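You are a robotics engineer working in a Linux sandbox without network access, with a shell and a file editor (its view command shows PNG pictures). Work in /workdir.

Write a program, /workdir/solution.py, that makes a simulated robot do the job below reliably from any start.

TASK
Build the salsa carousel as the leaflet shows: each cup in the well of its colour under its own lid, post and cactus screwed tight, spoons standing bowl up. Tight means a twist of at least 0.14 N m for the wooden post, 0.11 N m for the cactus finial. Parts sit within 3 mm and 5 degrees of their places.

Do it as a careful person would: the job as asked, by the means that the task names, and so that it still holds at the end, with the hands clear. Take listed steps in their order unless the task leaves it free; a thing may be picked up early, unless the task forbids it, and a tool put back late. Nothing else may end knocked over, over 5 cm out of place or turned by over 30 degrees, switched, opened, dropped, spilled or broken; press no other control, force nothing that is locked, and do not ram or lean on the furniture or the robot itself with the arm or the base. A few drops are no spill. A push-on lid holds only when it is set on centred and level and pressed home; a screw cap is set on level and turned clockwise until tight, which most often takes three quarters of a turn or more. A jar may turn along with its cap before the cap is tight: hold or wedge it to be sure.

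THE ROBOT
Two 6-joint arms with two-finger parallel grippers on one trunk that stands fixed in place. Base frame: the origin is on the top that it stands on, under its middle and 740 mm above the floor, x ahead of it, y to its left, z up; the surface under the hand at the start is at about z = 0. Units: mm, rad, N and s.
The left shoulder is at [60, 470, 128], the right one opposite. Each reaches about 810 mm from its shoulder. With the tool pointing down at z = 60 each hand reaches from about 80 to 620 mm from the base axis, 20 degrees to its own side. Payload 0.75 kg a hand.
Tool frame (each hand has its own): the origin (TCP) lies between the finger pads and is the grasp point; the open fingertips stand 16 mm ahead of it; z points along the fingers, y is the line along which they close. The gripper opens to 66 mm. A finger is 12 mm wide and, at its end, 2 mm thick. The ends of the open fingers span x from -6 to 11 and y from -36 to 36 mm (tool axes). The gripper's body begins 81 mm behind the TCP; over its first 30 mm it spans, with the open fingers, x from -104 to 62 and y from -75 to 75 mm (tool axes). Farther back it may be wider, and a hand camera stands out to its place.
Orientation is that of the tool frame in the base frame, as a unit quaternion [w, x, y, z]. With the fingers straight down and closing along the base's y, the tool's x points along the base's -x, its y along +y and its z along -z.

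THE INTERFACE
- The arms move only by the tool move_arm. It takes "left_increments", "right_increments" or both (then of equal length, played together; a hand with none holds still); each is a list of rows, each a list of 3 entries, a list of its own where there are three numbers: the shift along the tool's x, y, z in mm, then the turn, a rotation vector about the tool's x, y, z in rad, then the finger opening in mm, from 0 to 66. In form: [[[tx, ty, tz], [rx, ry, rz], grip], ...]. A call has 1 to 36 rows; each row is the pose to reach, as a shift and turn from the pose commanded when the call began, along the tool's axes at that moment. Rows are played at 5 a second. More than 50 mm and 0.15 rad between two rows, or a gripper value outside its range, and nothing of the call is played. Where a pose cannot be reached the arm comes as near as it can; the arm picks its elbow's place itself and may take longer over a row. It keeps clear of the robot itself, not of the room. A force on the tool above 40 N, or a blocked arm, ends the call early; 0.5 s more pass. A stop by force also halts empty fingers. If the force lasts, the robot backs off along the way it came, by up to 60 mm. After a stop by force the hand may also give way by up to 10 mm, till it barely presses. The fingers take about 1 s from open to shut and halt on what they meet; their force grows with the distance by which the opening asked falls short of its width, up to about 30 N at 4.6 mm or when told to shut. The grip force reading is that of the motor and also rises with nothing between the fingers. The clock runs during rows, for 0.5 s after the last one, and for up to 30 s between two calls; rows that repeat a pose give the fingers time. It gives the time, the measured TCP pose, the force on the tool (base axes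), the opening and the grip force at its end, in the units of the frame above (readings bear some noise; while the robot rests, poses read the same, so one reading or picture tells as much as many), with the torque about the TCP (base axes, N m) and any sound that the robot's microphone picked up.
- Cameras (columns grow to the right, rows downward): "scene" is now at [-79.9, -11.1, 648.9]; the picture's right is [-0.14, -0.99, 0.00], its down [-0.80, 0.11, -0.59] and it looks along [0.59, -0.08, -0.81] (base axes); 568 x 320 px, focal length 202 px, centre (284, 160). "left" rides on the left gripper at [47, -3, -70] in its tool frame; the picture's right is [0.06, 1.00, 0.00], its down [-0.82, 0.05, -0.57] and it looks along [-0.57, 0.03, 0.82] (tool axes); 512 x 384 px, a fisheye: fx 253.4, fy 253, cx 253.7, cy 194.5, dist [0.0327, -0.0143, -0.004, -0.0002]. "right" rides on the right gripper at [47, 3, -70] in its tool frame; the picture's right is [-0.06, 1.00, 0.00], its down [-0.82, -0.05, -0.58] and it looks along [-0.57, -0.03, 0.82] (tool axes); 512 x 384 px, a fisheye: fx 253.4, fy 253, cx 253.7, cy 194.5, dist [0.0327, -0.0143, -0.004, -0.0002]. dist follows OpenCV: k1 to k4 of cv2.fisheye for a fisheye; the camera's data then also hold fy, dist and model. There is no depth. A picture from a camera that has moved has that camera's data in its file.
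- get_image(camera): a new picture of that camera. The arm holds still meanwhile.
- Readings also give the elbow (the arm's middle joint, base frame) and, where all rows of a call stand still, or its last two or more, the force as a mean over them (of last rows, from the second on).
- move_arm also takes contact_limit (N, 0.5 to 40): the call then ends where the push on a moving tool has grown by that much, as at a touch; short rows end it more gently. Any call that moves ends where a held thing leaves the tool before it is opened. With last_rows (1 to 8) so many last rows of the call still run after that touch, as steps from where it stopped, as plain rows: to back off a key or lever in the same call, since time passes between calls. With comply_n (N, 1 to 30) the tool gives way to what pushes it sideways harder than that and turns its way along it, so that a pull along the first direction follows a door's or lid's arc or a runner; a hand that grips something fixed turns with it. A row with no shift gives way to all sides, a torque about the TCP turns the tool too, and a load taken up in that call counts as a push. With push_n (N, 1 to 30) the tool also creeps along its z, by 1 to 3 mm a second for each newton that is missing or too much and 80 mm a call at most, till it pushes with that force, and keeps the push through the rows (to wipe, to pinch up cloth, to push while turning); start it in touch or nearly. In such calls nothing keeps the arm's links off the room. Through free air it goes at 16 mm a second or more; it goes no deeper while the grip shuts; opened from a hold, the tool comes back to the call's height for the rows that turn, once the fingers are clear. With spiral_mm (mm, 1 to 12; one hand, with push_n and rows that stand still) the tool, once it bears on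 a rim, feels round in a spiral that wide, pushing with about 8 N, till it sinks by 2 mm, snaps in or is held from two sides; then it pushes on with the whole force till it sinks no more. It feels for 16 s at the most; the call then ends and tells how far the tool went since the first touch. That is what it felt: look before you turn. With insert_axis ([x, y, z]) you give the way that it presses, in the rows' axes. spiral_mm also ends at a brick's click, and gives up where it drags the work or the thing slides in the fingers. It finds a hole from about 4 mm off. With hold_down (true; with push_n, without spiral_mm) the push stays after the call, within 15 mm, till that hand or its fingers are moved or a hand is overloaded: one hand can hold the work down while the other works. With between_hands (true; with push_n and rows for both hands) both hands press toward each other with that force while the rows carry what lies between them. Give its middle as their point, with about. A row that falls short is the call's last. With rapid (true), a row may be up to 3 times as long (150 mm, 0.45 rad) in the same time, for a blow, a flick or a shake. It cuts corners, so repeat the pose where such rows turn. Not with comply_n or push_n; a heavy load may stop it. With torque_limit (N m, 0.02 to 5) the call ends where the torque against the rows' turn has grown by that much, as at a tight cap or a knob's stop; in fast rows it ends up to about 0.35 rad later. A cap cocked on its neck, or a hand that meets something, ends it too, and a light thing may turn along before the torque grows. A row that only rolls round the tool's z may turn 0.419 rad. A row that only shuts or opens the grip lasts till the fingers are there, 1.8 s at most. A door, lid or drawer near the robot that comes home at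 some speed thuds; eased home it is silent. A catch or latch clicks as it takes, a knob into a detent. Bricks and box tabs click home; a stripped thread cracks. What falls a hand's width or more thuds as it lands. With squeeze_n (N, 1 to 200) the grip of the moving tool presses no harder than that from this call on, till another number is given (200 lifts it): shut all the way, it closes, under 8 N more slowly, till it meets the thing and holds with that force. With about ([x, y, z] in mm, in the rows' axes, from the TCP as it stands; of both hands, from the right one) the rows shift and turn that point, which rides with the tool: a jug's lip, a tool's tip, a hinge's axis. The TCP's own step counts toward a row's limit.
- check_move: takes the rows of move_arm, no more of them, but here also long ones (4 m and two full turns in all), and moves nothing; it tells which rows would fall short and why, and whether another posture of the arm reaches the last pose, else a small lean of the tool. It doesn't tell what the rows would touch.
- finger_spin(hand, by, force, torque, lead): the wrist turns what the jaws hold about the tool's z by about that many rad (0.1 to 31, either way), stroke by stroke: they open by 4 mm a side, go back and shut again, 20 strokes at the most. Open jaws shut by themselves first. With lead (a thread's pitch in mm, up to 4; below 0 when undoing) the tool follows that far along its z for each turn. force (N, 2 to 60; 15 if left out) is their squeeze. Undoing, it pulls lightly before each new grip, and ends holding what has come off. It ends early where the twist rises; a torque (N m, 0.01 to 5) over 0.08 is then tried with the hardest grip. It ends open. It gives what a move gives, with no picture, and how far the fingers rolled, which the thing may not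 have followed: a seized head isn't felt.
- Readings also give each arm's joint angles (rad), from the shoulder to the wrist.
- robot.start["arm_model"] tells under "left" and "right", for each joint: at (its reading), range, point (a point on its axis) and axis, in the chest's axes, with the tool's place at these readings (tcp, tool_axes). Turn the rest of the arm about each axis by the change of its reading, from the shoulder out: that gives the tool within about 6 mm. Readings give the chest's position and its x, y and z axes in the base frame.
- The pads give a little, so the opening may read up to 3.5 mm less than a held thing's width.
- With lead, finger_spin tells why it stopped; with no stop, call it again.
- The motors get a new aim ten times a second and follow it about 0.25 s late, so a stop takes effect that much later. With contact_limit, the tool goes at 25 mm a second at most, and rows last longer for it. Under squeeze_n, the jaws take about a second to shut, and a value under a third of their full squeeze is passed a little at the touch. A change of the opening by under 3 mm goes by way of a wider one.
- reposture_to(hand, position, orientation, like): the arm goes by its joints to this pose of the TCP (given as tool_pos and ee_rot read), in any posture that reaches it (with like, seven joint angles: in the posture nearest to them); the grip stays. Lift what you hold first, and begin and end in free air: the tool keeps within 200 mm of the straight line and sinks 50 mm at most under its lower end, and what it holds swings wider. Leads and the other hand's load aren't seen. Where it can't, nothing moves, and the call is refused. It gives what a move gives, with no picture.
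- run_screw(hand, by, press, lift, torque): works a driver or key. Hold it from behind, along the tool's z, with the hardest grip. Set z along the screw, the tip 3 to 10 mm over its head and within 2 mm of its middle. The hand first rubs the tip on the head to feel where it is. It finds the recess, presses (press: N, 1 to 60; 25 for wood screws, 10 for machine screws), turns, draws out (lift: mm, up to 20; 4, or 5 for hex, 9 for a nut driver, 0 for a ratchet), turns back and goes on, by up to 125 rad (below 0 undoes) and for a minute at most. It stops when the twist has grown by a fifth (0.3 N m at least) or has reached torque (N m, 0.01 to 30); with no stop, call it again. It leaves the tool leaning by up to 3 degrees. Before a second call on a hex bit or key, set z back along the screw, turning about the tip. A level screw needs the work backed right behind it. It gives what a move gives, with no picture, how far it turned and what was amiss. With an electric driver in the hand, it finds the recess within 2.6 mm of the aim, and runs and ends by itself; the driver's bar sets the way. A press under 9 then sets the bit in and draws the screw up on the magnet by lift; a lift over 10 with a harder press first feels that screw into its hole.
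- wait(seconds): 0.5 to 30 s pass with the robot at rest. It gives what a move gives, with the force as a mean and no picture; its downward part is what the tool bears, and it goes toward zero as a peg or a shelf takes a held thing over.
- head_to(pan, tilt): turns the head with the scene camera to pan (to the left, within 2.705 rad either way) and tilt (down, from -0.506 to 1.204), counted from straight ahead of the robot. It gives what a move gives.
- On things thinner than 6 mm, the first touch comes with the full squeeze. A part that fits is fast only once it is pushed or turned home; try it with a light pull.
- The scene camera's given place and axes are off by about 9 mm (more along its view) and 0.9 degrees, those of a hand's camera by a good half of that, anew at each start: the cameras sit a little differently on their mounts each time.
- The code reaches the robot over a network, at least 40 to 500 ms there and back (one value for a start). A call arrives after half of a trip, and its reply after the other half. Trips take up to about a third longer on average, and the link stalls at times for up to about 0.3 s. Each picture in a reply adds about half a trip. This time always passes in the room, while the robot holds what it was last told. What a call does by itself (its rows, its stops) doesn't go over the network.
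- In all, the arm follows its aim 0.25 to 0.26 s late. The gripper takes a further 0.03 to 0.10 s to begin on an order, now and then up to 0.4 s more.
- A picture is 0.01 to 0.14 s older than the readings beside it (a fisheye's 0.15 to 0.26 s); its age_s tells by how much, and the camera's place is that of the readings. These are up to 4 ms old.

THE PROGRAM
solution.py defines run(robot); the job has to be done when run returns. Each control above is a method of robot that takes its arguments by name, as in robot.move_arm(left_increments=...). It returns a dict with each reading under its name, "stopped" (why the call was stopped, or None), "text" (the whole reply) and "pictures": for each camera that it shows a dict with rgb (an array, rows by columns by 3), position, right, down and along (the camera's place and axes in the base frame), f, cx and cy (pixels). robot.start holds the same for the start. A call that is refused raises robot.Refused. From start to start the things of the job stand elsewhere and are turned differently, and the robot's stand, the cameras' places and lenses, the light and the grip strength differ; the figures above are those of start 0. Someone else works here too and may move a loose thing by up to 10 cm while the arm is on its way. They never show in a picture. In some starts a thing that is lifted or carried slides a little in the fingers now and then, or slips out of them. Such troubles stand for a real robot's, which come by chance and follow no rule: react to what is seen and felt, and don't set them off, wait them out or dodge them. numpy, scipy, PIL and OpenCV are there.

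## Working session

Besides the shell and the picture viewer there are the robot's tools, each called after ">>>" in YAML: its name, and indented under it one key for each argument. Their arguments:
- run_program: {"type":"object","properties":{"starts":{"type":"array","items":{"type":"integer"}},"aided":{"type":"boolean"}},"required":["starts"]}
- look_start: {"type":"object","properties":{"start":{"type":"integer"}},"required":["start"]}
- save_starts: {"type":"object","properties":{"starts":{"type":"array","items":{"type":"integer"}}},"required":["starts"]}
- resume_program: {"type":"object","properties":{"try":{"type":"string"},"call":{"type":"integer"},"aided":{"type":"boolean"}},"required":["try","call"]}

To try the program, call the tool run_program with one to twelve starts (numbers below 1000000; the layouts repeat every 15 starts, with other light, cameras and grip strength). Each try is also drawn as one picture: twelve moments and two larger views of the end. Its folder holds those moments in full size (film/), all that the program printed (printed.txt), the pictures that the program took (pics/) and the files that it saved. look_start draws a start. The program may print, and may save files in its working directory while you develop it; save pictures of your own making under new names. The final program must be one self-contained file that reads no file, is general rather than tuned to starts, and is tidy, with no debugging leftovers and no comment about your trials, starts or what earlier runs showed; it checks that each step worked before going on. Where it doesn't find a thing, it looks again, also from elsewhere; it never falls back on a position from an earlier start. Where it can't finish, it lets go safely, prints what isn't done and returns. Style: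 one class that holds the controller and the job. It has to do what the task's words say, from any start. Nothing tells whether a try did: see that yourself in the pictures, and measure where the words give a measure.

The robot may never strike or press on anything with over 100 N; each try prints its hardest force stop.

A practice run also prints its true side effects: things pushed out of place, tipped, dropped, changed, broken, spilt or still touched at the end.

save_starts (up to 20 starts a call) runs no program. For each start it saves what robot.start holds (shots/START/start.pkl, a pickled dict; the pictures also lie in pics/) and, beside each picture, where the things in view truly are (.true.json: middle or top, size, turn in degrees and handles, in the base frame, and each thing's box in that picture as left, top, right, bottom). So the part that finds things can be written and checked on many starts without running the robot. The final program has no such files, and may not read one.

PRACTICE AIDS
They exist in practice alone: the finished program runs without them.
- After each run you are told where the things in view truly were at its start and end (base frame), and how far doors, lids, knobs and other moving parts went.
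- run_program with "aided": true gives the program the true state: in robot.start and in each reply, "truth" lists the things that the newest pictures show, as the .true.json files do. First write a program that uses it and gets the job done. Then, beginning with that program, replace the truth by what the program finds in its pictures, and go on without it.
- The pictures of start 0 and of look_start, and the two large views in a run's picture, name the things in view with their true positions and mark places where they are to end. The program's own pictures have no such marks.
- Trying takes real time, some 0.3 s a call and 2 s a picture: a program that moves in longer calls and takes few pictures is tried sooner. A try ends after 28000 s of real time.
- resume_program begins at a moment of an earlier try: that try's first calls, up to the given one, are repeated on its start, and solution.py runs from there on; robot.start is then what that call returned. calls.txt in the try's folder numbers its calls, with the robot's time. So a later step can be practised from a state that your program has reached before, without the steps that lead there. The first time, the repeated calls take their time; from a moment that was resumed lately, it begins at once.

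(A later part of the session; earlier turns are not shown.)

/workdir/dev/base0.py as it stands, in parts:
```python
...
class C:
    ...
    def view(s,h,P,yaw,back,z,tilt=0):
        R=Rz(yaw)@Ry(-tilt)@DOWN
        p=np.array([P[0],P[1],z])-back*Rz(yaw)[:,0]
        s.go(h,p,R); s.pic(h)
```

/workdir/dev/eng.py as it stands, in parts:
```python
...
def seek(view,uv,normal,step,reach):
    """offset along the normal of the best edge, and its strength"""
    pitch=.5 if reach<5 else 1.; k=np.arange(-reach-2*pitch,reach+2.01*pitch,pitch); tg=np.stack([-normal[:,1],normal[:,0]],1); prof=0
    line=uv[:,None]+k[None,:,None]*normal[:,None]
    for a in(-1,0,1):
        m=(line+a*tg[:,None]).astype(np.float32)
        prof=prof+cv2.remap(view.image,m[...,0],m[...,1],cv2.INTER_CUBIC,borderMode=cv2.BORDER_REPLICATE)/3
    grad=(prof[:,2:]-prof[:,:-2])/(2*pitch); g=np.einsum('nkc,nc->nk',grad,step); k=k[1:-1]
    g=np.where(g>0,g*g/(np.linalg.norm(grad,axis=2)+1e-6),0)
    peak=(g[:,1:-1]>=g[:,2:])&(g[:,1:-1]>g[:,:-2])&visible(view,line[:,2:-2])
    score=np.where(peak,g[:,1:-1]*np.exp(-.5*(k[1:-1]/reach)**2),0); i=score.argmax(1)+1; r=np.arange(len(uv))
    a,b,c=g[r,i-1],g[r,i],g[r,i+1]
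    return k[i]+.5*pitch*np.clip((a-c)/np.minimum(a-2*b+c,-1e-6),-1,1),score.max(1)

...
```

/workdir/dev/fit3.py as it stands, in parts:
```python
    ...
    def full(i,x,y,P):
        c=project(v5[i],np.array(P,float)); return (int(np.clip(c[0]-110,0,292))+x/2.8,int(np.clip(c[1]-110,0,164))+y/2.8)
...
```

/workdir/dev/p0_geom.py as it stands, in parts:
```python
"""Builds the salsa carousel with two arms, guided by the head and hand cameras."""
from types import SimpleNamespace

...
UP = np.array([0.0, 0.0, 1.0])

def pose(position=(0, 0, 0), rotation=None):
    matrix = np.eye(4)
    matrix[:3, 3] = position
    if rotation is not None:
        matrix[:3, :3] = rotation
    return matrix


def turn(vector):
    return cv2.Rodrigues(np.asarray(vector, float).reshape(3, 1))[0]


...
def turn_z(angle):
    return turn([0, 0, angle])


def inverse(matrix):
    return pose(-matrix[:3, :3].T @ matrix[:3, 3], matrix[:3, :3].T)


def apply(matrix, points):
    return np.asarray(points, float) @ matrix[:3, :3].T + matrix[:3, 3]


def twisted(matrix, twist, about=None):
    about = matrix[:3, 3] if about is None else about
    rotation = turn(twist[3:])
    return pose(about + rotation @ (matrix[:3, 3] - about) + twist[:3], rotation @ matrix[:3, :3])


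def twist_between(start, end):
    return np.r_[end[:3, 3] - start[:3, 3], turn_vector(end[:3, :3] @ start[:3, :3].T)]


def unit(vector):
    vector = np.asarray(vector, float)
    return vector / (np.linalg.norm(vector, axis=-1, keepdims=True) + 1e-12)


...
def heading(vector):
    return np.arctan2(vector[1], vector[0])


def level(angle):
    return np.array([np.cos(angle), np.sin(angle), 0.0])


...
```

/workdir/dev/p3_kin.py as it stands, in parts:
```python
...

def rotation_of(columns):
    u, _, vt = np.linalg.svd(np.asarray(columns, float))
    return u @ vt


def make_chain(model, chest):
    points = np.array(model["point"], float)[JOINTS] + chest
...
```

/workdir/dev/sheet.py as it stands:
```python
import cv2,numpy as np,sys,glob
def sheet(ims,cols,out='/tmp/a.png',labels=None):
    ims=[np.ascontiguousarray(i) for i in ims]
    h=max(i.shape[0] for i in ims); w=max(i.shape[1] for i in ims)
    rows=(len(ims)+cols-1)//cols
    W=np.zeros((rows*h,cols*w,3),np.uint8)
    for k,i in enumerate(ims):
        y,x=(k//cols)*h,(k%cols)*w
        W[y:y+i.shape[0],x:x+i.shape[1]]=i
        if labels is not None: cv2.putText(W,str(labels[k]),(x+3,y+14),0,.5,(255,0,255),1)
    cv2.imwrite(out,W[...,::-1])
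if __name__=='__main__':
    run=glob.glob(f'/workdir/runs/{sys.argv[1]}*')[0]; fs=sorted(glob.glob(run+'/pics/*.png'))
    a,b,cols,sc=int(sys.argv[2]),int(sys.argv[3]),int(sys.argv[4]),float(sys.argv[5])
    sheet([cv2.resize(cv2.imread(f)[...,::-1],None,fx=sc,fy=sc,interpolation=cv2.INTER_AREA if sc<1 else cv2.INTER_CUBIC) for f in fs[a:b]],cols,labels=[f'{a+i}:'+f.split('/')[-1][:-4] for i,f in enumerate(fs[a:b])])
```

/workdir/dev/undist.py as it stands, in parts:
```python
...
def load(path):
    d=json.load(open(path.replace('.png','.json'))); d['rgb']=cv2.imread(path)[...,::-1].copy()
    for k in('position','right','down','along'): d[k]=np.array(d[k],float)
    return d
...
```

View /tmp/a.png

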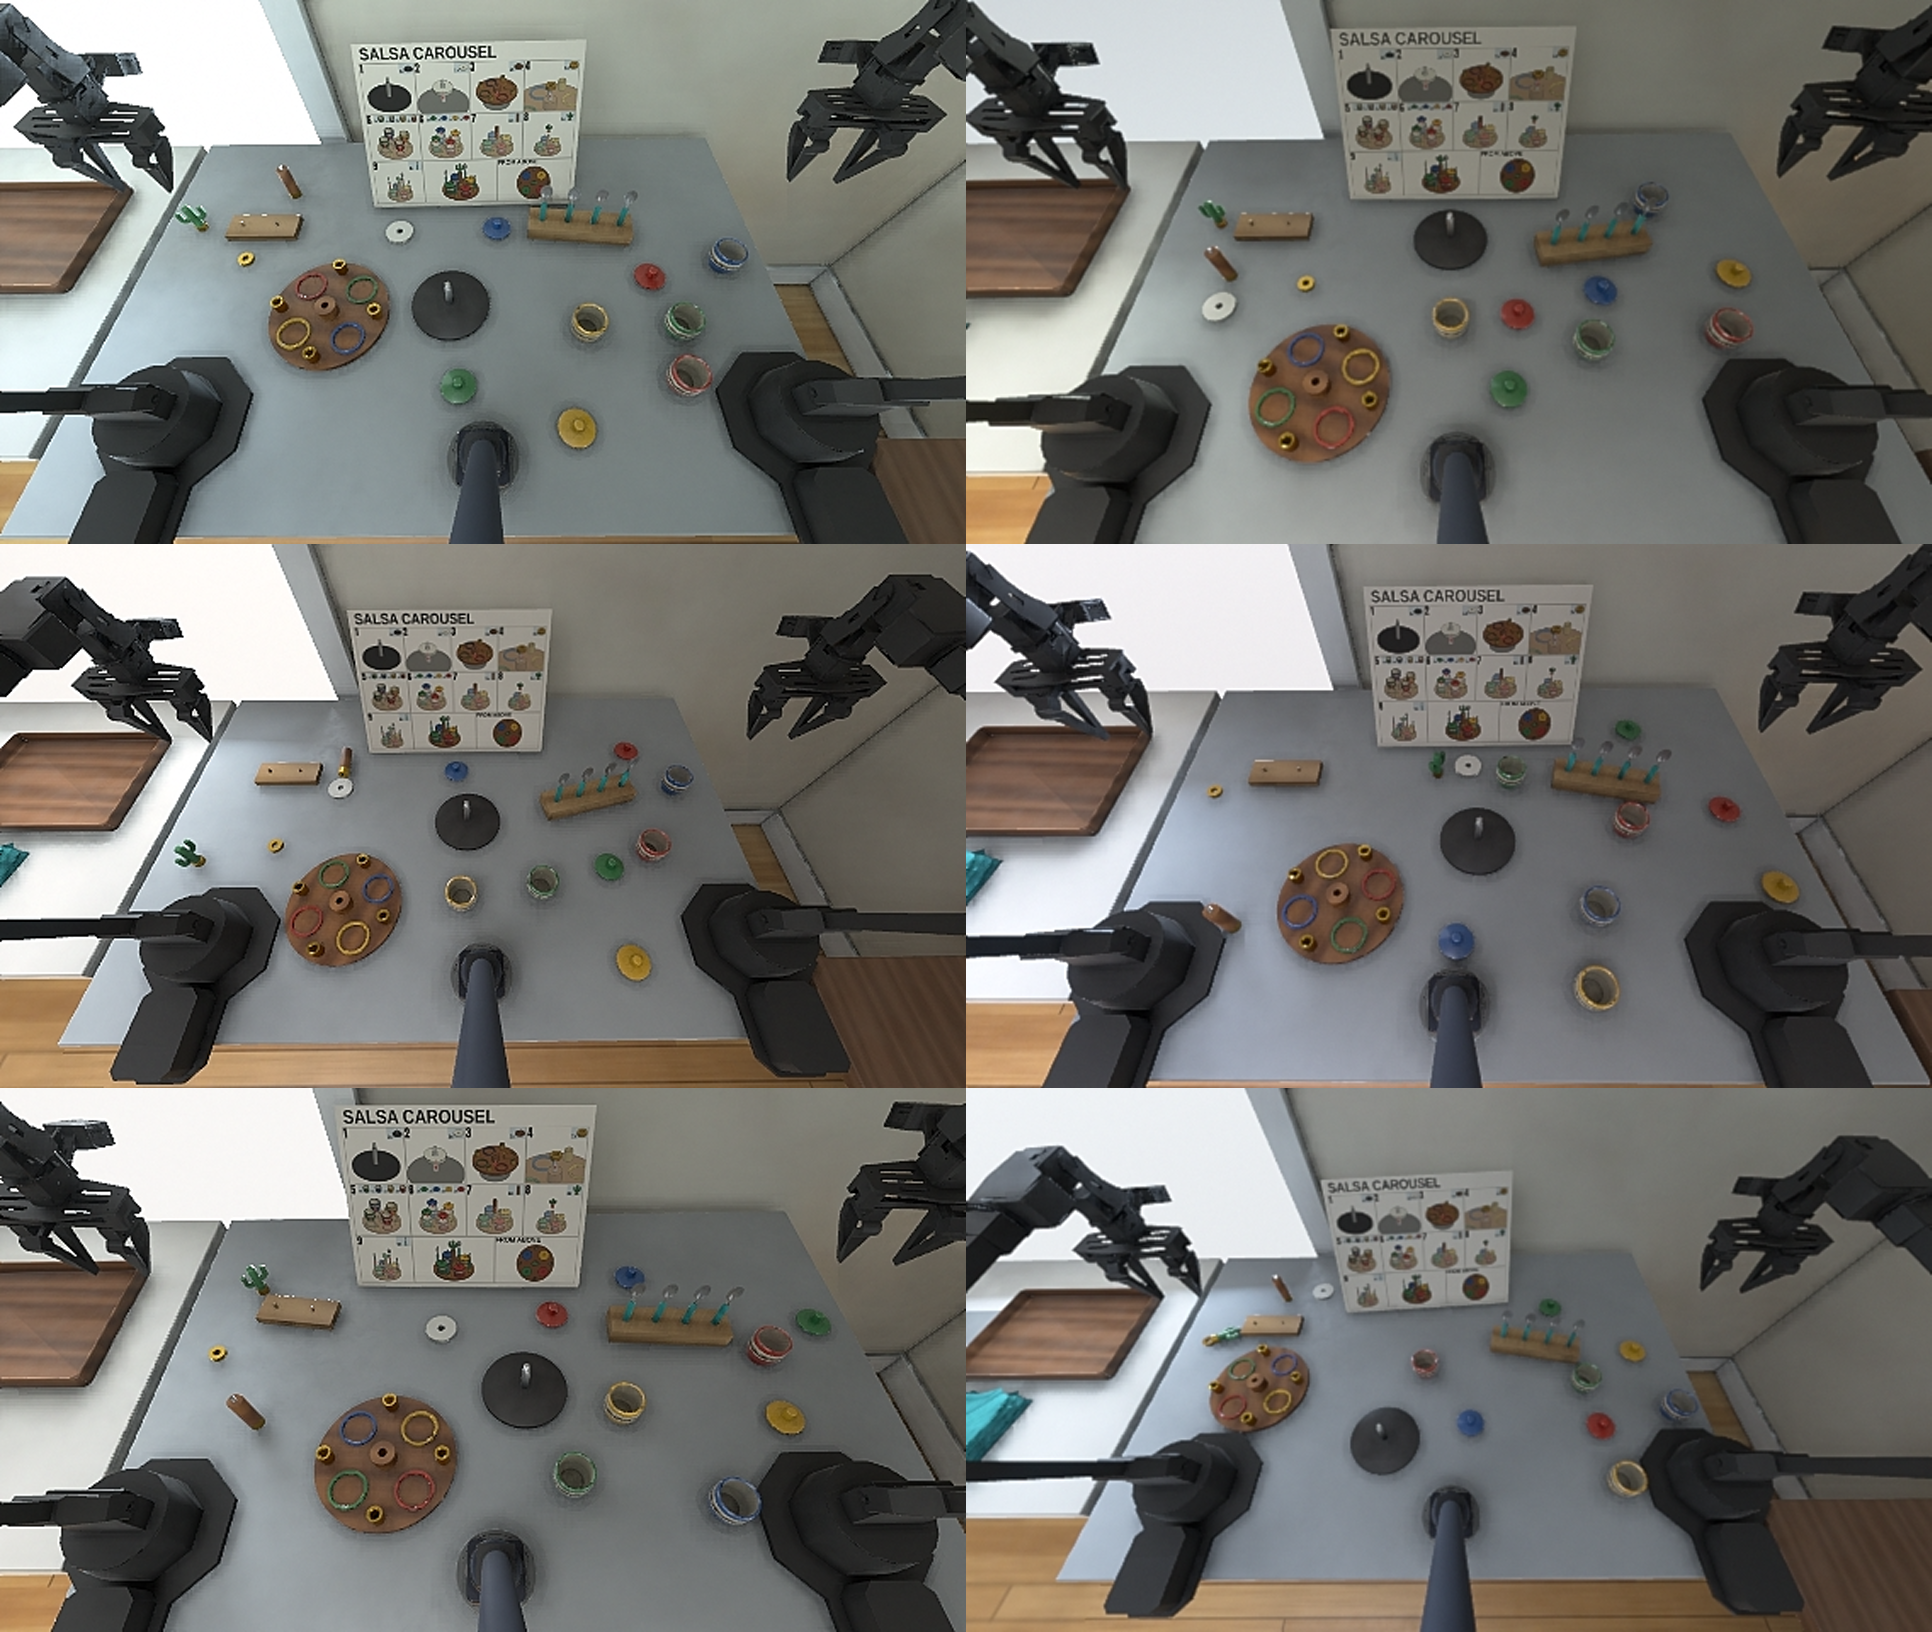

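```bash
cd /workdir/dev; df -h /workdir | tail -1
cat > p1_shapes.py <<'E'

# ---------------------------------------------------------------------------------------------
# Shapes of the parts, made of turned pieces and slabs. They serve both vision and planning.

COLOURS = dict(
    table=(170, 170, 170), red=(200, 75, 75), yellow=(230, 190, 65), green=(70, 145, 85), blue=(65, 105, 185),
    wood=(180, 120, 78), pine=(200, 160, 112), hole=(45, 28, 15), brass=(215, 170, 50), bronze=(140, 95, 25),
    white=(240, 238, 232), shade=(110, 110, 108), iron=(65, 63, 62), steel=(185, 185, 188), cream=(160, 155, 135),
    teal=(50, 160, 150), paper=(215, 212, 200), print=(110, 75, 45), mixed=(150, 145, 130))
MATERIAL = {name: number for number, name in enumerate(COLOURS)}
WELL_COLOURS = ("yellow", "blue", "green", "red")
WELLS = [67.3 * level(np.pi / 4 + k * np.pi / 2) + 10 * UP for k in range(4)]
SOCKETS = [pose(86.3 * level(k * np.pi / 2) + 10 * UP, turn_z((k + 1) * np.pi / 2)) for k in range(4)]
RACK_HOLES = [pose((x, 0, 8)) for x in (-75, -25, 25, 75)]
SIDEWAYS = turn([0, np.pi / 2, 0])


def lathe(profile, position=(0, 0, 0), rotation=None):
    """A turned piece. Each entry is (radius, height), with the material where a new one begins."""
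    outline = np.array([entry[:2] for entry in profile], float)
    names = []
    for entry in profile[:-1]:
        names.append(entry[2] if len(entry) > 2 else names[-1])
    radius, middle = outline[:, 0].max(), (outline[:, 1].min() + outline[:, 1].max()) / 2
    return SimpleNamespace(
        outline=outline - [0, middle], material=np.array([MATERIAL[name] for name in names]),
        pose=pose(position, rotation) @ pose(middle * UP), half=np.array([radius, radius, np.ptp(outline[:, 1]) / 2]))


def rod(radius, low, high, material, position=(0, 0, 0), rotation=None):
    return lathe([(0, low, material), (radius, low), (radius, high), (0, high)], position, rotation)


def slab(size, material, position, rotation=None):
    return SimpleNamespace(outline=None, material=MATERIAL[material], pose=pose(position, rotation),
                           half=np.array(size) / 2)


def rim_points(piece):
    """Points round the two ends and the waist of a piece."""
    if piece.outline is None:
        return apply(piece.pose, np.array(list(product((-1, 1), repeat=3))) * piece.half)
    count = int(np.clip(piece.half[0] / 2, 8, 48))
    circle = np.array([level(angle) for angle in np.arange(count) * 2 * np.pi / count])
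    heights = np.linspace(-1, 1, 2 + int(piece.half[2] / 8))
    return apply(piece.pose, np.vstack([(circle + height * UP) * piece.half for height in heights]))


def make_body(*pieces):
    points = np.vstack([rim_points(piece) for piece in pieces])
    middle = (points.min(0) + points.max(0)) / 2
    return SimpleNamespace(pieces=pieces, points=points, middle=middle,
                           bound=np.linalg.norm(points - middle, axis=1).max() + 1)


def turntable_body():
    wells = [lathe([(28, 0, colour), (28, 4.4), (23.7, 4.4), (23.25, 0)], place)
             for colour, place in zip(WELL_COLOURS, WELLS)]
    sockets = [lathe([(10.5, 0, "bronze"), (10.5, 23.4, "brass"), (7.5, 23.4), (5.9, 21.5, "hole"), (5.9, 0)],
                     place[:3, 3]) for place in SOCKETS]
    return make_body(lathe([(6.4, 0, "wood"), (105, 0), (105, 10), (18, 10)]),
                     lathe([(18, 10, "wood"), (18, 34), (6.4, 34, "hole"), (6.4, 10), (6.4, 0)]), *wells, *sockets)


def cup_body(colour):
    return make_body(lathe([(0, 0, colour), (21.5, 0), (21.5, 5), (25.7, 12), (27.5, 21, "mixed"), (27.6, 28, "cream"),
                            (27.6, 37, colour), (27.9, 44), (27, 46), (24, 44.7, "cream"), (23, 25), (17, 5), (0, 5)]))


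def lid_body(colour):
    return make_body(lathe([(0, 0, colour), (22.5, 0), (22.5, 4.2), (27.7, 4.2), (27.7, 7.4), (7, 12)]),
                     lathe([(7, 12, colour), (7, 26.5), (5.5, 28), (0, 28)]))


def cactus_body():
    limbs = [lathe([(0, 29, "green"), (5, 33), (5, 50), (3, 52.5), (0, 52.5)], (x, 0, 0)) for x in (-18.7, 18.7)]
    return make_body(lathe([(3, 6, "hole"), (3, 0, "brass"), (11, 0, "bronze"), (11, 11.5, "brass"), (7.8, 11.5)]),
                     lathe([(7.8, 11.5, "green"), (7.8, 58.3), (6.3, 61.1), (3.8, 62.3), (0, 62.3)]), *limbs,
                     lathe([(0, -20, "green"), (5, -14), (5, 14), (0, 20)], (0, 0, 30), SIDEWAYS))


def leaflet_body():
    lean = turn([0, 0.5, 0])
    pictures = [(150, 215, 33, "iron"), (50, 208, 33, "shade"), (-50, 223, 34, "print"), (-150, 212, 34, "mixed"),
                (150, 128, 30, "mixed"), (50, 128, 30, "mixed"), (-55, 125, 27, "mixed"), (-150, 122, 24, "mixed"),
                (150, 36, 24, "mixed"), (22, 42, 35, "print"), (-126, 45, 34, "print")]
    return make_body(slab((8, 420, 310), "paper", lean @ [4, 0, 155], lean),
                     *[rod(radius, -0.5, 0, colour, lean @ [0, y, z], lean @ SIDEWAYS)
                       for y, z, radius, colour in pictures])


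FOOT = make_body(lathe([(0, 0, "iron"), (70, 0), (70, 7), (30, 12), (6, 12)]),
                 lathe([(6, 12, "steel"), (6, 62), (4, 62.7), (4, 77), (0, 77)]))
RING = make_body(lathe([(6.4, 0, "white"), (27, 0, "cream"), (27, 8, "white"), (6.4, 8, "shade"), (6.4, 0)]))
COLLAR = make_body(lathe([(6.4, 0, "brass"), (14, 0, "bronze"), (14, 8, "brass"), (6.4, 8, "hole"), (6.4, 0)]))
POST = make_body(lathe([(4, 8, "hole"), (4, 0, "brass"), (11.5, 0, "bronze"), (11.5, 12, "wood"), (11.5, 74.5),
                        (2.9, 74.5)]), lathe([(2.9, 74.5, "steel"), (2.9, 83), (0, 83)]))
SPOON = make_body(lathe([(0, 0, "teal"), (4, 0), (5.4, 2), (5.4, 66), (4, 70), (2, 70)]), rod(2, 70, 84, "mixed"),
                  *[rod(radius, -4, 1, "mixed", (0, 0, z), turn([-np.pi / 2, 0, 0]))
                    for radius, z in ((11, 95), (11, 105))])
RACK = make_body(slab((200, 56, 30), "pine", (0, 0, 15)))
PEG_BLOCK = make_body(slab((140, 56, 15), "pine", (0, 0, 7.5)), *[rod(3, 15, 27, "pine", (x, 0, 0)) for x in (-36, 36)])
E
cat > p2_vision.py <<'E'

# ---------------------------------------------------------------------------------------------
# Vision. Things are found by matching drawn templates, and measured by fitting their edges.
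# A scene is a list of (body, pose).

OPPONENT = np.array([[0.25, 0.25, 0.25], [0.71, -0.71, 0], [0.41, 0.41, -0.82]], np.float32)
RGB = np.array(list(COLOURS.values()), np.float32)
TABLE_LOW, TABLE_HIGH = np.array([-60, -620]), np.array([660, 660])


def tint(rgb):
    """Log brightness and two hues that hardly change with the light."""
    total = rgb.sum(-1, keepdims=True) + 40
    return np.concatenate([0.2 * np.log(total), rgb @ OPPONENT[1:].T * 2 / total], -1).astype(np.float32)


TINTS = tint(RGB) - tint(RGB[0])


def make_view(picture):
    rgb = np.asarray(picture["rgb"]).astype(np.float32)
    axes = rotation_of(np.stack([picture["right"], picture["down"], picture["along"]], 1))
    dist = picture["dist"] if picture.get("model") == "fisheye" else None
    unlit = cv2.morphologyEx((cv2.blur(rgb, (5, 5)).max(2) < 9).astype(np.uint8), cv2.MORPH_OPEN, np.ones((9, 9)))
    return SimpleNamespace(
        pose=pose(picture["position"], axes), rgb=rgb, dist=dist, blind=cv2.dilate(unlit, np.ones((11, 11))) > 0,
        focal=np.array([picture["f"], picture.get("fy", picture["f"])]), centre=np.array([picture["cx"], picture["cy"]]))


def fisheye_stretch(dist, angle):
    square = angle * angle
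    return 1 + square * (dist[0] + square * (dist[1] + square * (dist[2] + square * dist[3])))


def project(view, points):
    local = (points - view.pose[:3, 3]) @ view.pose[:3, :3]
    if view.dist is None:
        return view.centre + view.focal * local[..., :2] / np.maximum(local[..., 2:], 1e-3)
    radius = np.hypot(local[..., :1], local[..., 1:2]) + 1e-9
    angle = np.minimum(np.arctan2(radius, local[..., 2:]), 1.6)
    return view.centre + view.focal * local[..., :2] / radius * angle * fisheye_stretch(view.dist, angle)


def rays(view, pixels):
    plane = (np.asarray(pixels, float) - view.centre) / view.focal
    radius = np.hypot(plane[..., :1], plane[..., 1:]) + 1e-12
    angle = np.arctan(radius) if view.dist is None else np.minimum(radius, 1.6)
    for _ in range(0 if view.dist is None else 3):
        angle = np.minimum(radius / fisheye_stretch(view.dist, angle), 1.6)
    return np.concatenate([plane * np.sin(angle) / radius, np.cos(angle)], -1) @ view.pose[:3, :3].T


def at_height(view, pixels, height):
    direction, eye = rays(view, pixels), view.pose[:3, 3]
    return eye + direction * (height - eye[2]) / np.minimum(direction[..., 2:], -1e-3)


def on_table(points):
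    return ((points[..., :2] > TABLE_LOW) & (points[..., :2] < TABLE_HIGH)).all(-1)


def pixel_grid(left, top, columns, rows, step):
    return np.stack(np.meshgrid(left + step * np.arange(columns), top + step * np.arange(rows)), -1)


def visible(view, pixels):
    rows, columns = view.blind.shape
    x, y = pixels[..., 0], pixels[..., 1]
    blind = view.blind[np.clip(y, 0, rows - 1).astype(int), np.clip(x, 0, columns - 1).astype(int)]
    return (x > 2) & (x < columns - 3) & (y > 2) & (y < rows - 3) & ~blind


def blind_out(view, points, margin):
    """Leaves the hull of these points out of every measurement."""
    ahead = points[(points - view.pose[:3, 3]) @ view.pose[:3, 2] > 5]
    if len(ahead) > 2:
        mask = np.zeros(view.blind.shape, np.uint8)
        hull = cv2.convexHull(np.clip(project(view, ahead), -3000, 3000).round().astype(np.int32))
        view.blind |= cv2.dilate(cv2.fillConvexPoly(mask, hull, 1), np.ones((2 * margin + 1,) * 2)) > 0


def develop(view):
    """Evens out the light and the colour cast, taking the bare table as grey."""
    small, (rows, columns) = view.rgb[2::4, 2::4], view.blind.shape
    grid = pixel_grid(2, 2, small.shape[1], small.shape[0], 4)
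    hue = tint(small)
    bare = on_table(at_height(view, grid, 0)) & ~view.blind[2::4, 2::4] & (np.hypot(hue[..., 1], hue[..., 2]) < 0.12)
    if bare.sum() < 100:
        bare = ~view.blind[2::4, 2::4]
    bare &= small.sum(2) > 0.55 * np.percentile(small.sum(2)[bare], 70)
    view.rgb = view.rgb * (RGB[0] / np.maximum(np.median(small[bare], 0), 20))
    view.image, hue = view.rgb @ OPPONENT.T, tint(view.rgb[2::4, 2::4])
    weight = (bare & (np.hypot(hue[..., 1], hue[..., 2]) < 0.05)).astype(np.float32)
    ground = cv2.GaussianBlur((hue - tint(RGB[0])) * weight[..., None], (0, 0), 5)
    ground /= cv2.GaussianBlur(weight, (0, 0), 5)[..., None] + 0.02
    view.tint = (tint(view.rgb) - tint(RGB[0]) - cv2.resize(ground, (columns, rows))) * ~view.blind[..., None]
    smooth = cv2.GaussianBlur(view.image, (0, 0), 1.0)
    view.slope = np.stack(np.gradient(smooth, axis=(1, 0)), 2) * ~view.blind[..., None, None]


def hit_piece(piece, origin, directions):
    """Distance along each ray to the piece and the material there, in the piece's frame."""
    with np.errstate(all="ignore"):
        if piece.outline is None:
            planes = np.stack([(-piece.half - origin) / directions, (piece.half - origin) / directions])
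            enter, leave = planes.min(0).max(1), planes.max(0).min(1)
            return np.where((enter < leave) & (enter > 0), enter, np.inf), np.full(len(enter), piece.material)
        (r0, z0), (r1, z1), rise = piece.outline[:-1].T, piece.outline[1:].T, directions[:, 2:]
        slope = (r1 - r0) / np.where(z0 == z1, 1, z1 - z0)
        radius = r0 + slope * (origin[2] - z0)
        flat, across = (directions[:, :2] ** 2).sum(1)[:, None], (directions[:, :2] @ origin[:2])[:, None]
        a, b = flat - (slope * rise) ** 2, across - radius * slope * rise
        root = np.sqrt(b * b - a * (origin[:2] @ origin[:2] - radius ** 2))
        depth = np.full(a.shape, np.inf)
        for t in ((-b - root) / a, (-b + root) / a):
            height = origin[2] + t * rise
            depth = np.where((t > 0) & (t < depth) & ((height - z0) * (height - z1) <= 0), t, depth)
        t = (z0 - origin[2]) / rise
        r = np.sqrt(origin[:2] @ origin[:2] + 2 * t * across + t * t * flat)
        depth = np.where(z0 == z1, np.where((t > 0) & ((r - r0) * (r - r1) <= 0), t, np.inf), depth)
    return depth.min(1), piece.material[depth.argmin(1)]


def cast(view, pixels, scene):
    """The material, the number of the body and its distance at each pixel."""
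    eye, directions = view.pose[:3, 3], rays(view, pixels.reshape(-1, 2))
    depth = np.full(len(directions), np.inf)
    material, owner = np.zeros(len(depth), int), np.full(len(depth), -1)

    def passing(chosen, centre, radius):
        offset = centre - eye
        return chosen[offset @ offset - (directions[chosen] @ offset) ** 2 < radius ** 2]

    for number, (body, where) in enumerate(scene):
        near = passing(np.arange(len(depth)), apply(where, body.middle), body.bound)
        for piece in body.pieces if len(near) else ():
            frame = where @ piece.pose
            hits = passing(near, frame[:3, 3], np.linalg.norm(piece.half))
            if len(hits):
                found, made_of = hit_piece(piece, (eye - frame[:3, 3]) @ frame[:3, :3], directions[hits] @ frame[:3, :3])
                closer = found < depth[hits]
                hits = hits[closer]
                depth[hits], material[hits], owner[hits] = found[closer], made_of[closer], number
    return [array.reshape(pixels.shape[:-1]) for array in (material, owner, depth)]


def line_points(start, end, step):
    count = int(np.clip(np.linalg.norm(end - start) / step + 0.7, 1, 60))
    return start + ((np.arange(count) + 0.5) / count)[:, None] * (end - start), np.tile(unit(end - start), (count, 1))


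def piece_contour(piece, eye, step):
    """Runs of points, with their tangents, where a piece may show an edge."""
    if piece.outline is None:
        corners = np.array(list(product((-1, 1), repeat=3)))
        return [line_points(a * piece.half, b * piece.half, step)
                for a, b in combinations(corners, 2) if (a != b).sum() == 1]
    runs = []
    for radius, height in piece.outline[piece.outline[:, 0] > 0]:
        angles = np.linspace(0, 2 * np.pi, int(np.clip(2 * np.pi * radius / step, 12, 160)), endpoint=False)
        outward = np.stack([np.cos(angles), np.sin(angles), 0 * angles], 1)
        runs.append((radius * outward + height * UP, outward[:, [1, 0, 2]] * [-1, 1, 0]))
    for (r0, z0), (r1, z1) in zip(piece.outline[:-1], piece.outline[1:]):
        cosine = (r0 + (r1 - r0) * (eye[2] - z0) / (z1 - z0)) / (np.hypot(*eye[:2]) + 1e-9) if z0 != z1 else 1
        for side in (-1, 1) if abs(cosine) < 1 else ():
            outward = level(heading(eye) + side * np.arccos(cosine))
            runs.append(line_points(r0 * outward + z0 * UP, r1 * outward + z1 * UP, step))
    return runs


def edge_normals(view, points, tangents):
    pixels = project(view, points)
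    along = unit(project(view, points + 0.05 * tangents) - pixels)
    return pixels, along[:, ::-1] * [1, -1]


def body_edges(view, body, where, others):
    """The edges that a body should show, each with the step in colour across it."""
    eye, points, tangents = view.pose[:3, 3], [], []
    step = min(np.linalg.norm(apply(where, body.middle) - eye) * 4 / view.focal[0], body.bound / 6)
    for piece in body.pieces:
        for run, along in piece_contour(piece, apply(inverse(where @ piece.pose), eye), step):
            points.append(apply(piece.pose, run))
            tangents.append(along @ piece.pose[:3, :3].T)
    points = np.vstack(points)
    pixels, normals = edge_normals(view, apply(where, points), np.vstack(tangents) @ where[:3, :3].T)
    seen = visible(view, pixels)
    points, pixels, normals = points[seen], pixels[seen], normals[seen]
    material, owner, depth = cast(view, np.stack([pixels - 0.15 * normals, pixels + 0.15 * normals]),
                                  [(body, where), *others])
    contrast = (RGB[material[1]] - RGB[material[0]]) @ OPPONENT.T
    distance = np.linalg.norm(apply(where, points) - eye, axis=1)
    real = ((np.linalg.norm(contrast, axis=1) > 18) & (material != MATERIAL["mixed"]).all(0)
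            & (np.where(owner == 0, depth, np.inf).min(0) < np.inf) & (depth.min(0) > distance - 6))
    return SimpleNamespace(points=points[real], normals=normals[real], contrast=unit(contrast[real]))


def seek_edges(view, pixels, edges, reach):
    """How far along each normal the likeliest edge lies, and how strong it is."""
    pitch = 0.5 if reach < 5 else 1.0
    offsets = np.arange(-reach - 2 * pitch, reach + 2.01 * pitch, pitch)
    line = pixels[:, None] + offsets[None, :, None] * edges.normals[:, None]
    profile = 0
    for aside in (-1, 0, 1):
        where = (line + aside * (edges.normals[:, None, ::-1] * [-1, 1])).astype(np.float32)
        profile = profile + cv2.remap(view.image, where, None, cv2.INTER_CUBIC, borderMode=cv2.BORDER_REPLICATE) / 3
    slope = (profile[:, 2:] - profile[:, :-2]) / (2 * pitch)
    strength = np.maximum(np.einsum("nkc,nc->nk", slope, edges.contrast), 0) ** 2 / (np.linalg.norm(slope, axis=2) + 1e-6)
    before, at, after = strength[:, :-2], strength[:, 1:-1], strength[:, 2:]
    score = at * ((at >= after) & (at > before) & visible(view, line[:, 2:-2])) * np.exp(-0.5 * (offsets[2:-2] / reach) ** 2)
    best = np.arange(len(pixels)), score.argmax(1)
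    curve = np.minimum(before[best] - 2 * at[best] + after[best], -1e-6)
    return offsets[2:-2][best[1]] + 0.5 * pitch * np.clip((before[best] - after[best]) / curve, -1, 1), score[best]


def pixel_jacobian(view, points, about):
    """The pixels of some points, and how a twist about a point moves them."""
    pixels = project(view, points)
    shift = np.stack([project(view, points + 0.01 * axis) - pixels for axis in np.eye(3)], 2) * 100
    return pixels, np.concatenate([shift, np.cross((points - about)[:, None], shift)], 2)


def best_shift(view, pixels, edges, spread):
    """The shift in the picture, likely under this spread, at which the edges show best."""
    reach = int(min(3 * np.sqrt(spread.diagonal().max()), 44) / 2) + 1
    shifts = pixel_grid(-2 * reach, -2 * reach, 2 * reach + 1, 2 * reach + 1, 2).reshape(-1, 2)
    few = slice(None, None, len(pixels) // 90 + 1)
    spots = np.clip(pixels[few].round().astype(int) + shifts[:, None], 0, np.array(view.blind.shape[::-1]) - 1)
    slope = np.einsum("snac,na->snc", view.slope[spots[..., 1], spots[..., 0]], edges.normals[few].astype(np.float32))
    match = (slope * edges.contrast[few]).sum(2) / (np.linalg.norm(slope, axis=2) + 4)
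    return shifts[np.argmax(match.mean(1) - 0.006 * (shifts @ np.linalg.inv(spread) * shifts).sum(1))]


def fit_pose(view, find_edges, where, spread):
    """Fits a pose, known to within this covariance of its twist, to the edges in the picture.

    Gives the pose, the information that the picture holds on it, and the share of edges that showed.
    """
    first, edges, prior = where, find_edges(where), np.linalg.inv(spread)
    result = SimpleNamespace(pose=where, information=None, share=0.0, count=len(edges.points))
    if result.count < 12:
        return result
    pixels, jacobian = pixel_jacobian(view, apply(where, edges.points), where[:3, 3])
    mean = jacobian.mean(0)
    blur, reaches = mean @ spread @ mean.T + 0.25 * np.eye(2), (4, 2.5, 2)
    if blur.diagonal().max() > 3:
        where = twisted(where, spread @ mean.T @ np.linalg.solve(blur, best_shift(view, pixels, edges, blur)))
        reaches = (7, 4, 2.5, 2)
    for reach in reaches:
        if reach > 2 and where is not first:
            edges = find_edges(where)
        if len(edges.points) < 12:
            return result
        pixels = project(view, apply(where, edges.points))
        offsets, strength = seek_edges(view, pixels, edges, reach)
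        target, trust = pixels + offsets[:, None] * edges.normals, np.clip(strength / 3 - 1, 0, 1)
        for scale in (reach / 2, reach / 3, reach / 4):
            pixels, jacobian = pixel_jacobian(view, apply(where, edges.points), where[:3, 3])
            jacobian, miss = np.einsum("na,nak->nk", edges.normals, jacobian), ((target - pixels) * edges.normals).sum(1)
            weight = trust / (1 + (miss / scale) ** 2) / (2 * scale) ** 2
            information, pull = jacobian.T @ (jacobian * weight[:, None]), jacobian.T @ (weight * miss)
            step = np.linalg.solve(information + prior, pull - prior @ twist_between(first, where))
            where = twisted(where, step)
    return SimpleNamespace(pose=where, information=information, pull=pull - information @ step, count=len(miss),
                           share=np.mean((trust > 0.5) & (abs(miss) < 1.2)))


def colour_spots(view, colour, size, height, count):
    """Places on the table, at this height, that show the most of a colour."""
    wanted = TINTS[MATERIAL[colour]]
    along = view.tint @ wanted / (wanted @ wanted)
    astray = np.linalg.norm(view.tint - along[..., None] * wanted, axis=2) / np.linalg.norm(wanted)
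    likeness = np.clip(np.minimum(along, 1) - 1.5 * astray, 0, 1).astype(np.float32)
    columns, rows = (TABLE_HIGH - TABLE_LOW) // 3
    grid = np.dstack([pixel_grid(*TABLE_LOW, columns, rows, 3), np.full((rows, columns), height)])
    plan = cv2.remap(likeness, project(view, grid).astype(np.float32), None, cv2.INTER_LINEAR)
    plan = cv2.GaussianBlur(plan, (0, 0), size / 6)
    peaks = (plan == cv2.dilate(plan, np.ones((int(size / 3) * 2 + 1,) * 2))) & (plan > 0.02)
    return grid[peaks][np.argsort(-plan[peaks])[:count]]


def match_template(view, scene, reach):
    """Slides a drawing of the scene over the picture, up to reach mm. Gives the best score and shift."""
    body, where = scene[0]
    centre = apply(where, body.middle)
    corners = project(view, np.vstack([apply(place, shape.points) for shape, place in scene]))
    step = max(1, int(np.ptp(corners, axis=0).max() / 30))
    if step > 14:
        return 0.0, np.zeros(3)
    left, top = np.floor(corners.min(0)) - 3 * step
    columns, rows = (np.ptp(corners, axis=0) / step).astype(int) + 7
    material, owner, _ = cast(view, pixel_grid(left - step / 4, top - step / 4, 2 * columns, 2 * rows, step / 2), scene)
    drawing = cv2.GaussianBlur(cv2.resize(TINTS[material], (columns, rows), interpolation=cv2.INTER_AREA), (0, 0), 0.6)
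    support = cv2.dilate((owner[::2, ::2] >= 0).astype(np.float32), np.ones((5, 5)))
    slack = int(np.clip(reach * view.focal[0] / np.linalg.norm(centre - view.pose[:3, 3]) / step, 2, 40))
    fine = pixel_grid(left - (slack + 0.25) * step, top - (slack + 0.25) * step,
                      2 * (columns + 2 * slack), 2 * (rows + 2 * slack), step / 2).astype(np.float32)
    patch = cv2.resize(cv2.remap(view.tint, fine, None, cv2.INTER_LINEAR), None, fx=0.5, fy=0.5,
                       interpolation=cv2.INTER_AREA)
    energy = cv2.matchTemplate((patch ** 2).sum(2), support, cv2.TM_CCORR) + (drawing ** 2).sum()
    score = 2 * cv2.matchTemplate(patch, drawing, cv2.TM_CCORR) / (energy + 1e-6)
    _, best, _, spot = cv2.minMaxLoc(score)
    return best, at_height(view, project(view, centre) + (np.array(spot) - slack) * step, centre[2]) - centre
E
python3 - <<'E'
import re
s=open('p0_geom.py').read()
s=s.replace('from types import SimpleNamespace','from itertools import combinations, product\nfrom types import SimpleNamespace')
s=s.replace('''def inverse(matrix):''','''def rotation_of(columns):
    u, _, vt = np.linalg.svd(np.asarray(columns, float))
    return u @ vt


def inverse(matrix):''')
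open('p0_geom.py','w').write(s)
E
cat > lib.py <<'E'
import os,pickle,glob,time,json
_d=os.path.dirname(os.path.abspath(__file__))
for _f in ('p0_geom','p1_shapes','p2_vision'): exec(compile(open(f'{_d}/{_f}.py').read(),_f,'exec'))
from sheet import sheet
np.set_printoptions(precision=2,suppress=True,linewidth=200)
def Rq(q): return Rotation.from_quat([q[1],q[2],q[3],q[0]]).as_matrix()
def loadlog(run): return pickle.load(open(glob.glob(f'/workdir/runs/{run}*/log.pkl')[0],'rb'))
E
cat > det1.py <<'E'
from lib import *
def rest(body,R):
    return pose([0,0,-(body.points@R.T)[:,2].min()],R)
def stances(body,pitches,period):
    out=[]
    for p in pitches:
        per=period if p in(0,180) else 360
        for y in (np.arange(0,per,22.5 if per>30 else 5)-(per/2 if per<=30 else 0) if per else [0]):
            out.append(rest(body,turn_z(np.radians(y))@turn([0,np.radians(p),0])@turn_z(np.pi/2 if p==90 else 0)))
    return out
K={'leaflet':(leaflet_body(),'print',[0],25),'wooden turntable':(turntable_body(),'wood',[0],360),'carousel foot':(FOOT,'iron',[0],0),'rack':(RACK,'pine',[0],180),'block':(PEG_BLOCK,'pine',[0],180),
 'glide ring':(RING,'white',[0],0),'brass collar':(COLLAR,'brass',[0],0),'post':(POST,'wood',[0,90],0),'cactus':(cactus_body(),'green',[0,90],180)}
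for c in WELL_COLOURS: K[c+' salsa cup']=(cup_body(c),c,[0],0); K[c+' cup lid']=(lid_body(c),c,[0],0)
if __name__=='__main__':
  import sys
  ims=[]
  for s in map(int,sys.argv[1:]):
    e=[x for x in loadlog(f'007_start{s}') if x[0]=='pic'][0]; v=make_view(e[2]); develop(v); T={t['name']:t for t in (e[4]['things'] if isinstance(e[4],dict) else e[4])}
    im=cv2.resize(np.clip(v.rgb,0,255).astype(np.uint8),None,fx=1.7,fy=1.7); t0=time.time(); print('==',s)
    for n,(b,c,pit,per) in K.items():
        res=[]
        for spot in colour_spots(v,c,min(b.bound,60),b.middle[2] if n!='leaflet' else 100,6):
            best=(0,None)
            for st in stances(b,pit,per):
                w=pose((spot-apply(st,b.middle))*[1,1,0])@st
                sc,sh=match_template(v,[(b,w)],b.bound*.8)
                if sc>best[0]: best=(sc,pose(sh)@w)
            if best[1] is None: continue
            w=best[1]; sc,sh=match_template(v,[(b,w)],10); res.append((sc,pose(sh)@w))
        res.sort(key=lambda r:-r[0]); w=res[0][1]
        d=[r for r in res if np.linalg.norm(r[1][:2,3]-w[:2,3])>40]
        print(f'{n:18s} {res[0][0]:.2f} next {d[0][0] if d else 0:.2f}',w[:2,3].round(),'up',w[2,2].round(1),(w[:2,3]-T[n]['centre'][:2]).round() if n in T else '')
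        for u in project(v,apply(w,b.points))*1.7+.35: cv2.circle(im,tuple(u.astype(int)),1,(255,0,255),-1)
    print(time.time()-t0); ims.append(im)
  sheet(ims,2)
E
python3 det1.py 17 20 25 28
```

```text
/dev/vda        252G  2.1G   80G   3% /
== 17
leaflet            0.67 next 0.40 [501.   7.] up 1.0 
wooden turntable   0.91 next 0.53 [242. 276.] up 1.0 [-3.  4.]
carousel foot      0.96 next 0.89 [263.  61.] up 1.0 [3. 3.]
rack               0.81 next 0.76 [ 429. -192.] up 1.0 
block              0.93 next 0.92 [ 229. -572.] up 1.0 
glide ring         0.70 next 0.67 [536. -29.] up 1.0 [ 109. -196.]
brass collar       0.92 next 0.77 [360. 460.] up 1.0 [-4. -1.]
post               0.83 next 0.82 [ -3. 671.] up 0.0 
cactus             0.85 next 0.70 [440. 578.] up 1.0 
yellow salsa cup   0.69 next 0.67 [ 185. -566.] up 1.0 [ -24. -388.]
yellow cup lid     0.97 next 0.78 [  48. -143.] up 1.0 [ 2. -2.]
blue salsa cup     0.76 next 0.55 [ 352. -458.] up 1.0 [ 9. -4.]
blue cup lid       0.88 next 0.38 [437. -26.] up 1.0 [4. 4.]
green salsa cup    0.69 next 0.52 [ 216. -338.] up 1.0 [ 6. -0.]
green cup lid      0.81 next 0.69 [111.  40.] up 1.0 [-0.  1.]
red salsa cup      0.83 next 0.70 [ 122. -321.] up 1.0 [ 5. -3.]
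red cup lid        0.97 next 0.75 [ 318. -312.] up 1.0 [ 5. -1.]
4.769214153289795
== 20
leaflet            0.69 next 0.43 [520.  71.] up 1.0 
wooden turntable   0.95 next 0.79 [127. 261.] up 1.0 [1. 6.]
carousel foot      0.97 next 0.86 [315.  35.] up 1.0 [5. 7.]
rack               0.76 next 0.75 [ 251. -554.] up 1.0 
block              0.92 next 0.91 [ 232. -556.] up 1.0 
glide ring         0.65 next 0.55 [561.  18.] up 1.0 [ 162. -300.]
brass collar       0.93 next 0.84 [254. 429.] up 1.0 [0. 7.]
post               0.85 next 0.81 [  0. 664.] up 0.0 
cactus             0.81 next 0.74 [217. 570.] up 1.0 
yellow salsa cup   0.68 next 0.66 [ 193. -551.] up 1.0 [  54. -587.]
yellow cup lid     0.98 next 0.78 [  30. -257.] up 1.0 [7. 3.]
blue salsa cup     0.72 next 0.56 [ 411. -432.] up 1.0 [12.  6.]
blue cup lid       0.90 next 0.42 [452.  67.] up 1.0 [ 6. 11.]
green salsa cup    0.58 next 0.44 [ 208. -251.] up 1.0 [  50. -137.]
green cup lid      0.93 next 0.62 [ 208. -250.] up 1.0 [8. 4.]
red salsa cup      0.85 next 0.69 [ 245. -335.] up 1.0 [10.  5.]
red cup lid        0.96 next 0.79 [ 515. -349.] up 1.0 [9. 8.]
5.366527557373047
== 25
leaflet            0.71 next 0.42 [500. -58.] up 1.0 
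wooden turntable   0.96 next 0.52 [162. 184.] up 1.0 [-6. -7.]
carousel foot      0.98 next 0.88 [279. -51.] up 1.0 [-4. -7.]
rack               0.81 next 0.76 [ 399. -307.] up 1.0 
block              0.93 next 0.84 [432. 337.] up 1.0 
glide ring         0.74 next 0.67 [451. -37.] up 1.0 [-9. -6.]
brass collar       0.86 next 0.79 [390. 469.] up 1.0 [ -6. -12.]
post               0.84 next 0.83 [-48. 618.] up 0.0 
cactus             0.81 next 0.70 [434.  25.] up 1.0 
yellow salsa cup   0.69 next 0.69 [-74. 570.] up 1.0 [-98. 773.]
yellow cup lid     0.96 next 0.80 [ 183. -567.] up 1.0 [ -6. -11.]
blue salsa cup     0.55 next 0.28 [ 140. -240.] up 1.0 [-6. -8.]
blue cup lid       0.82 next 0.09 [ 93. -11.] up 1.0 [-5. -7.]
green salsa cup    0.66 next 0.65 [ 418. -123.] up 1.0 [-7. -9.]
green cup lid      0.86 next 0.60 [ 557. -397.] up 1.0 [-6. -8.]
red salsa cup      0.81 next 0.67 [ 307. -331.] up 1.0 [-3. -8.]
red cup lid        0.97 next 0.78 [ 346. -533.] up 1.0 [ -4. -12.]
4.2578771114349365
== 28
leaflet            0.78 next 0.38 [487.  46.] up 1.0 
wooden turntable   0.92 next 0.81 [258. 416.] up 1.0 [-12.  -6.]
carousel foot      0.96 next 0.86 [139. 129.] up 1.0 [-8. -3.]
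rack               0.84 next 0.83 [ 358. -199.] up 1.0 
block              0.93 next 0.91 [ 224. -570.] up 1.0 
glide ring         0.80 next 0.59 [549. 341.] up 1.0 [-11.   0.]
brass collar       0.79 next 0.76 [355. 441.] up 1.0 [ -42. -149.]
post               0.86 next 0.81 [-79. 652.] up 0.0 
cactus             0.73 next 0.64 [ 497. -225.] up 0.0 
yellow salsa cup   0.72 next 0.70 [ 351. -433.] up 1.0 [ 291. -115.]
yellow cup lid     0.97 next 0.82 [ 352. -433.] up 1.0 [-3. -3.]
blue salsa cup     0.57 next 0.37 [ 201. -471.] up 1.0 [-4. -4.]
blue cup lid       0.90 next 0.24 [174. -45.] up 1.0 [-6. -3.]
green salsa cup    0.69 next 0.32 [ 488. -260.] up 1.0 [217.  32.]
green cup lid      0.87 next 0.45 [ 488. -262.] up 1.0 [-5. -2.]
red salsa cup      0.77 next 0.64 [307.  53.] up 1.0 [-3. -2.]
red cup lid        0.98 next 0.74 [ 168. -312.] up 1.0 [-3. -3.]
4.10150146484375
```

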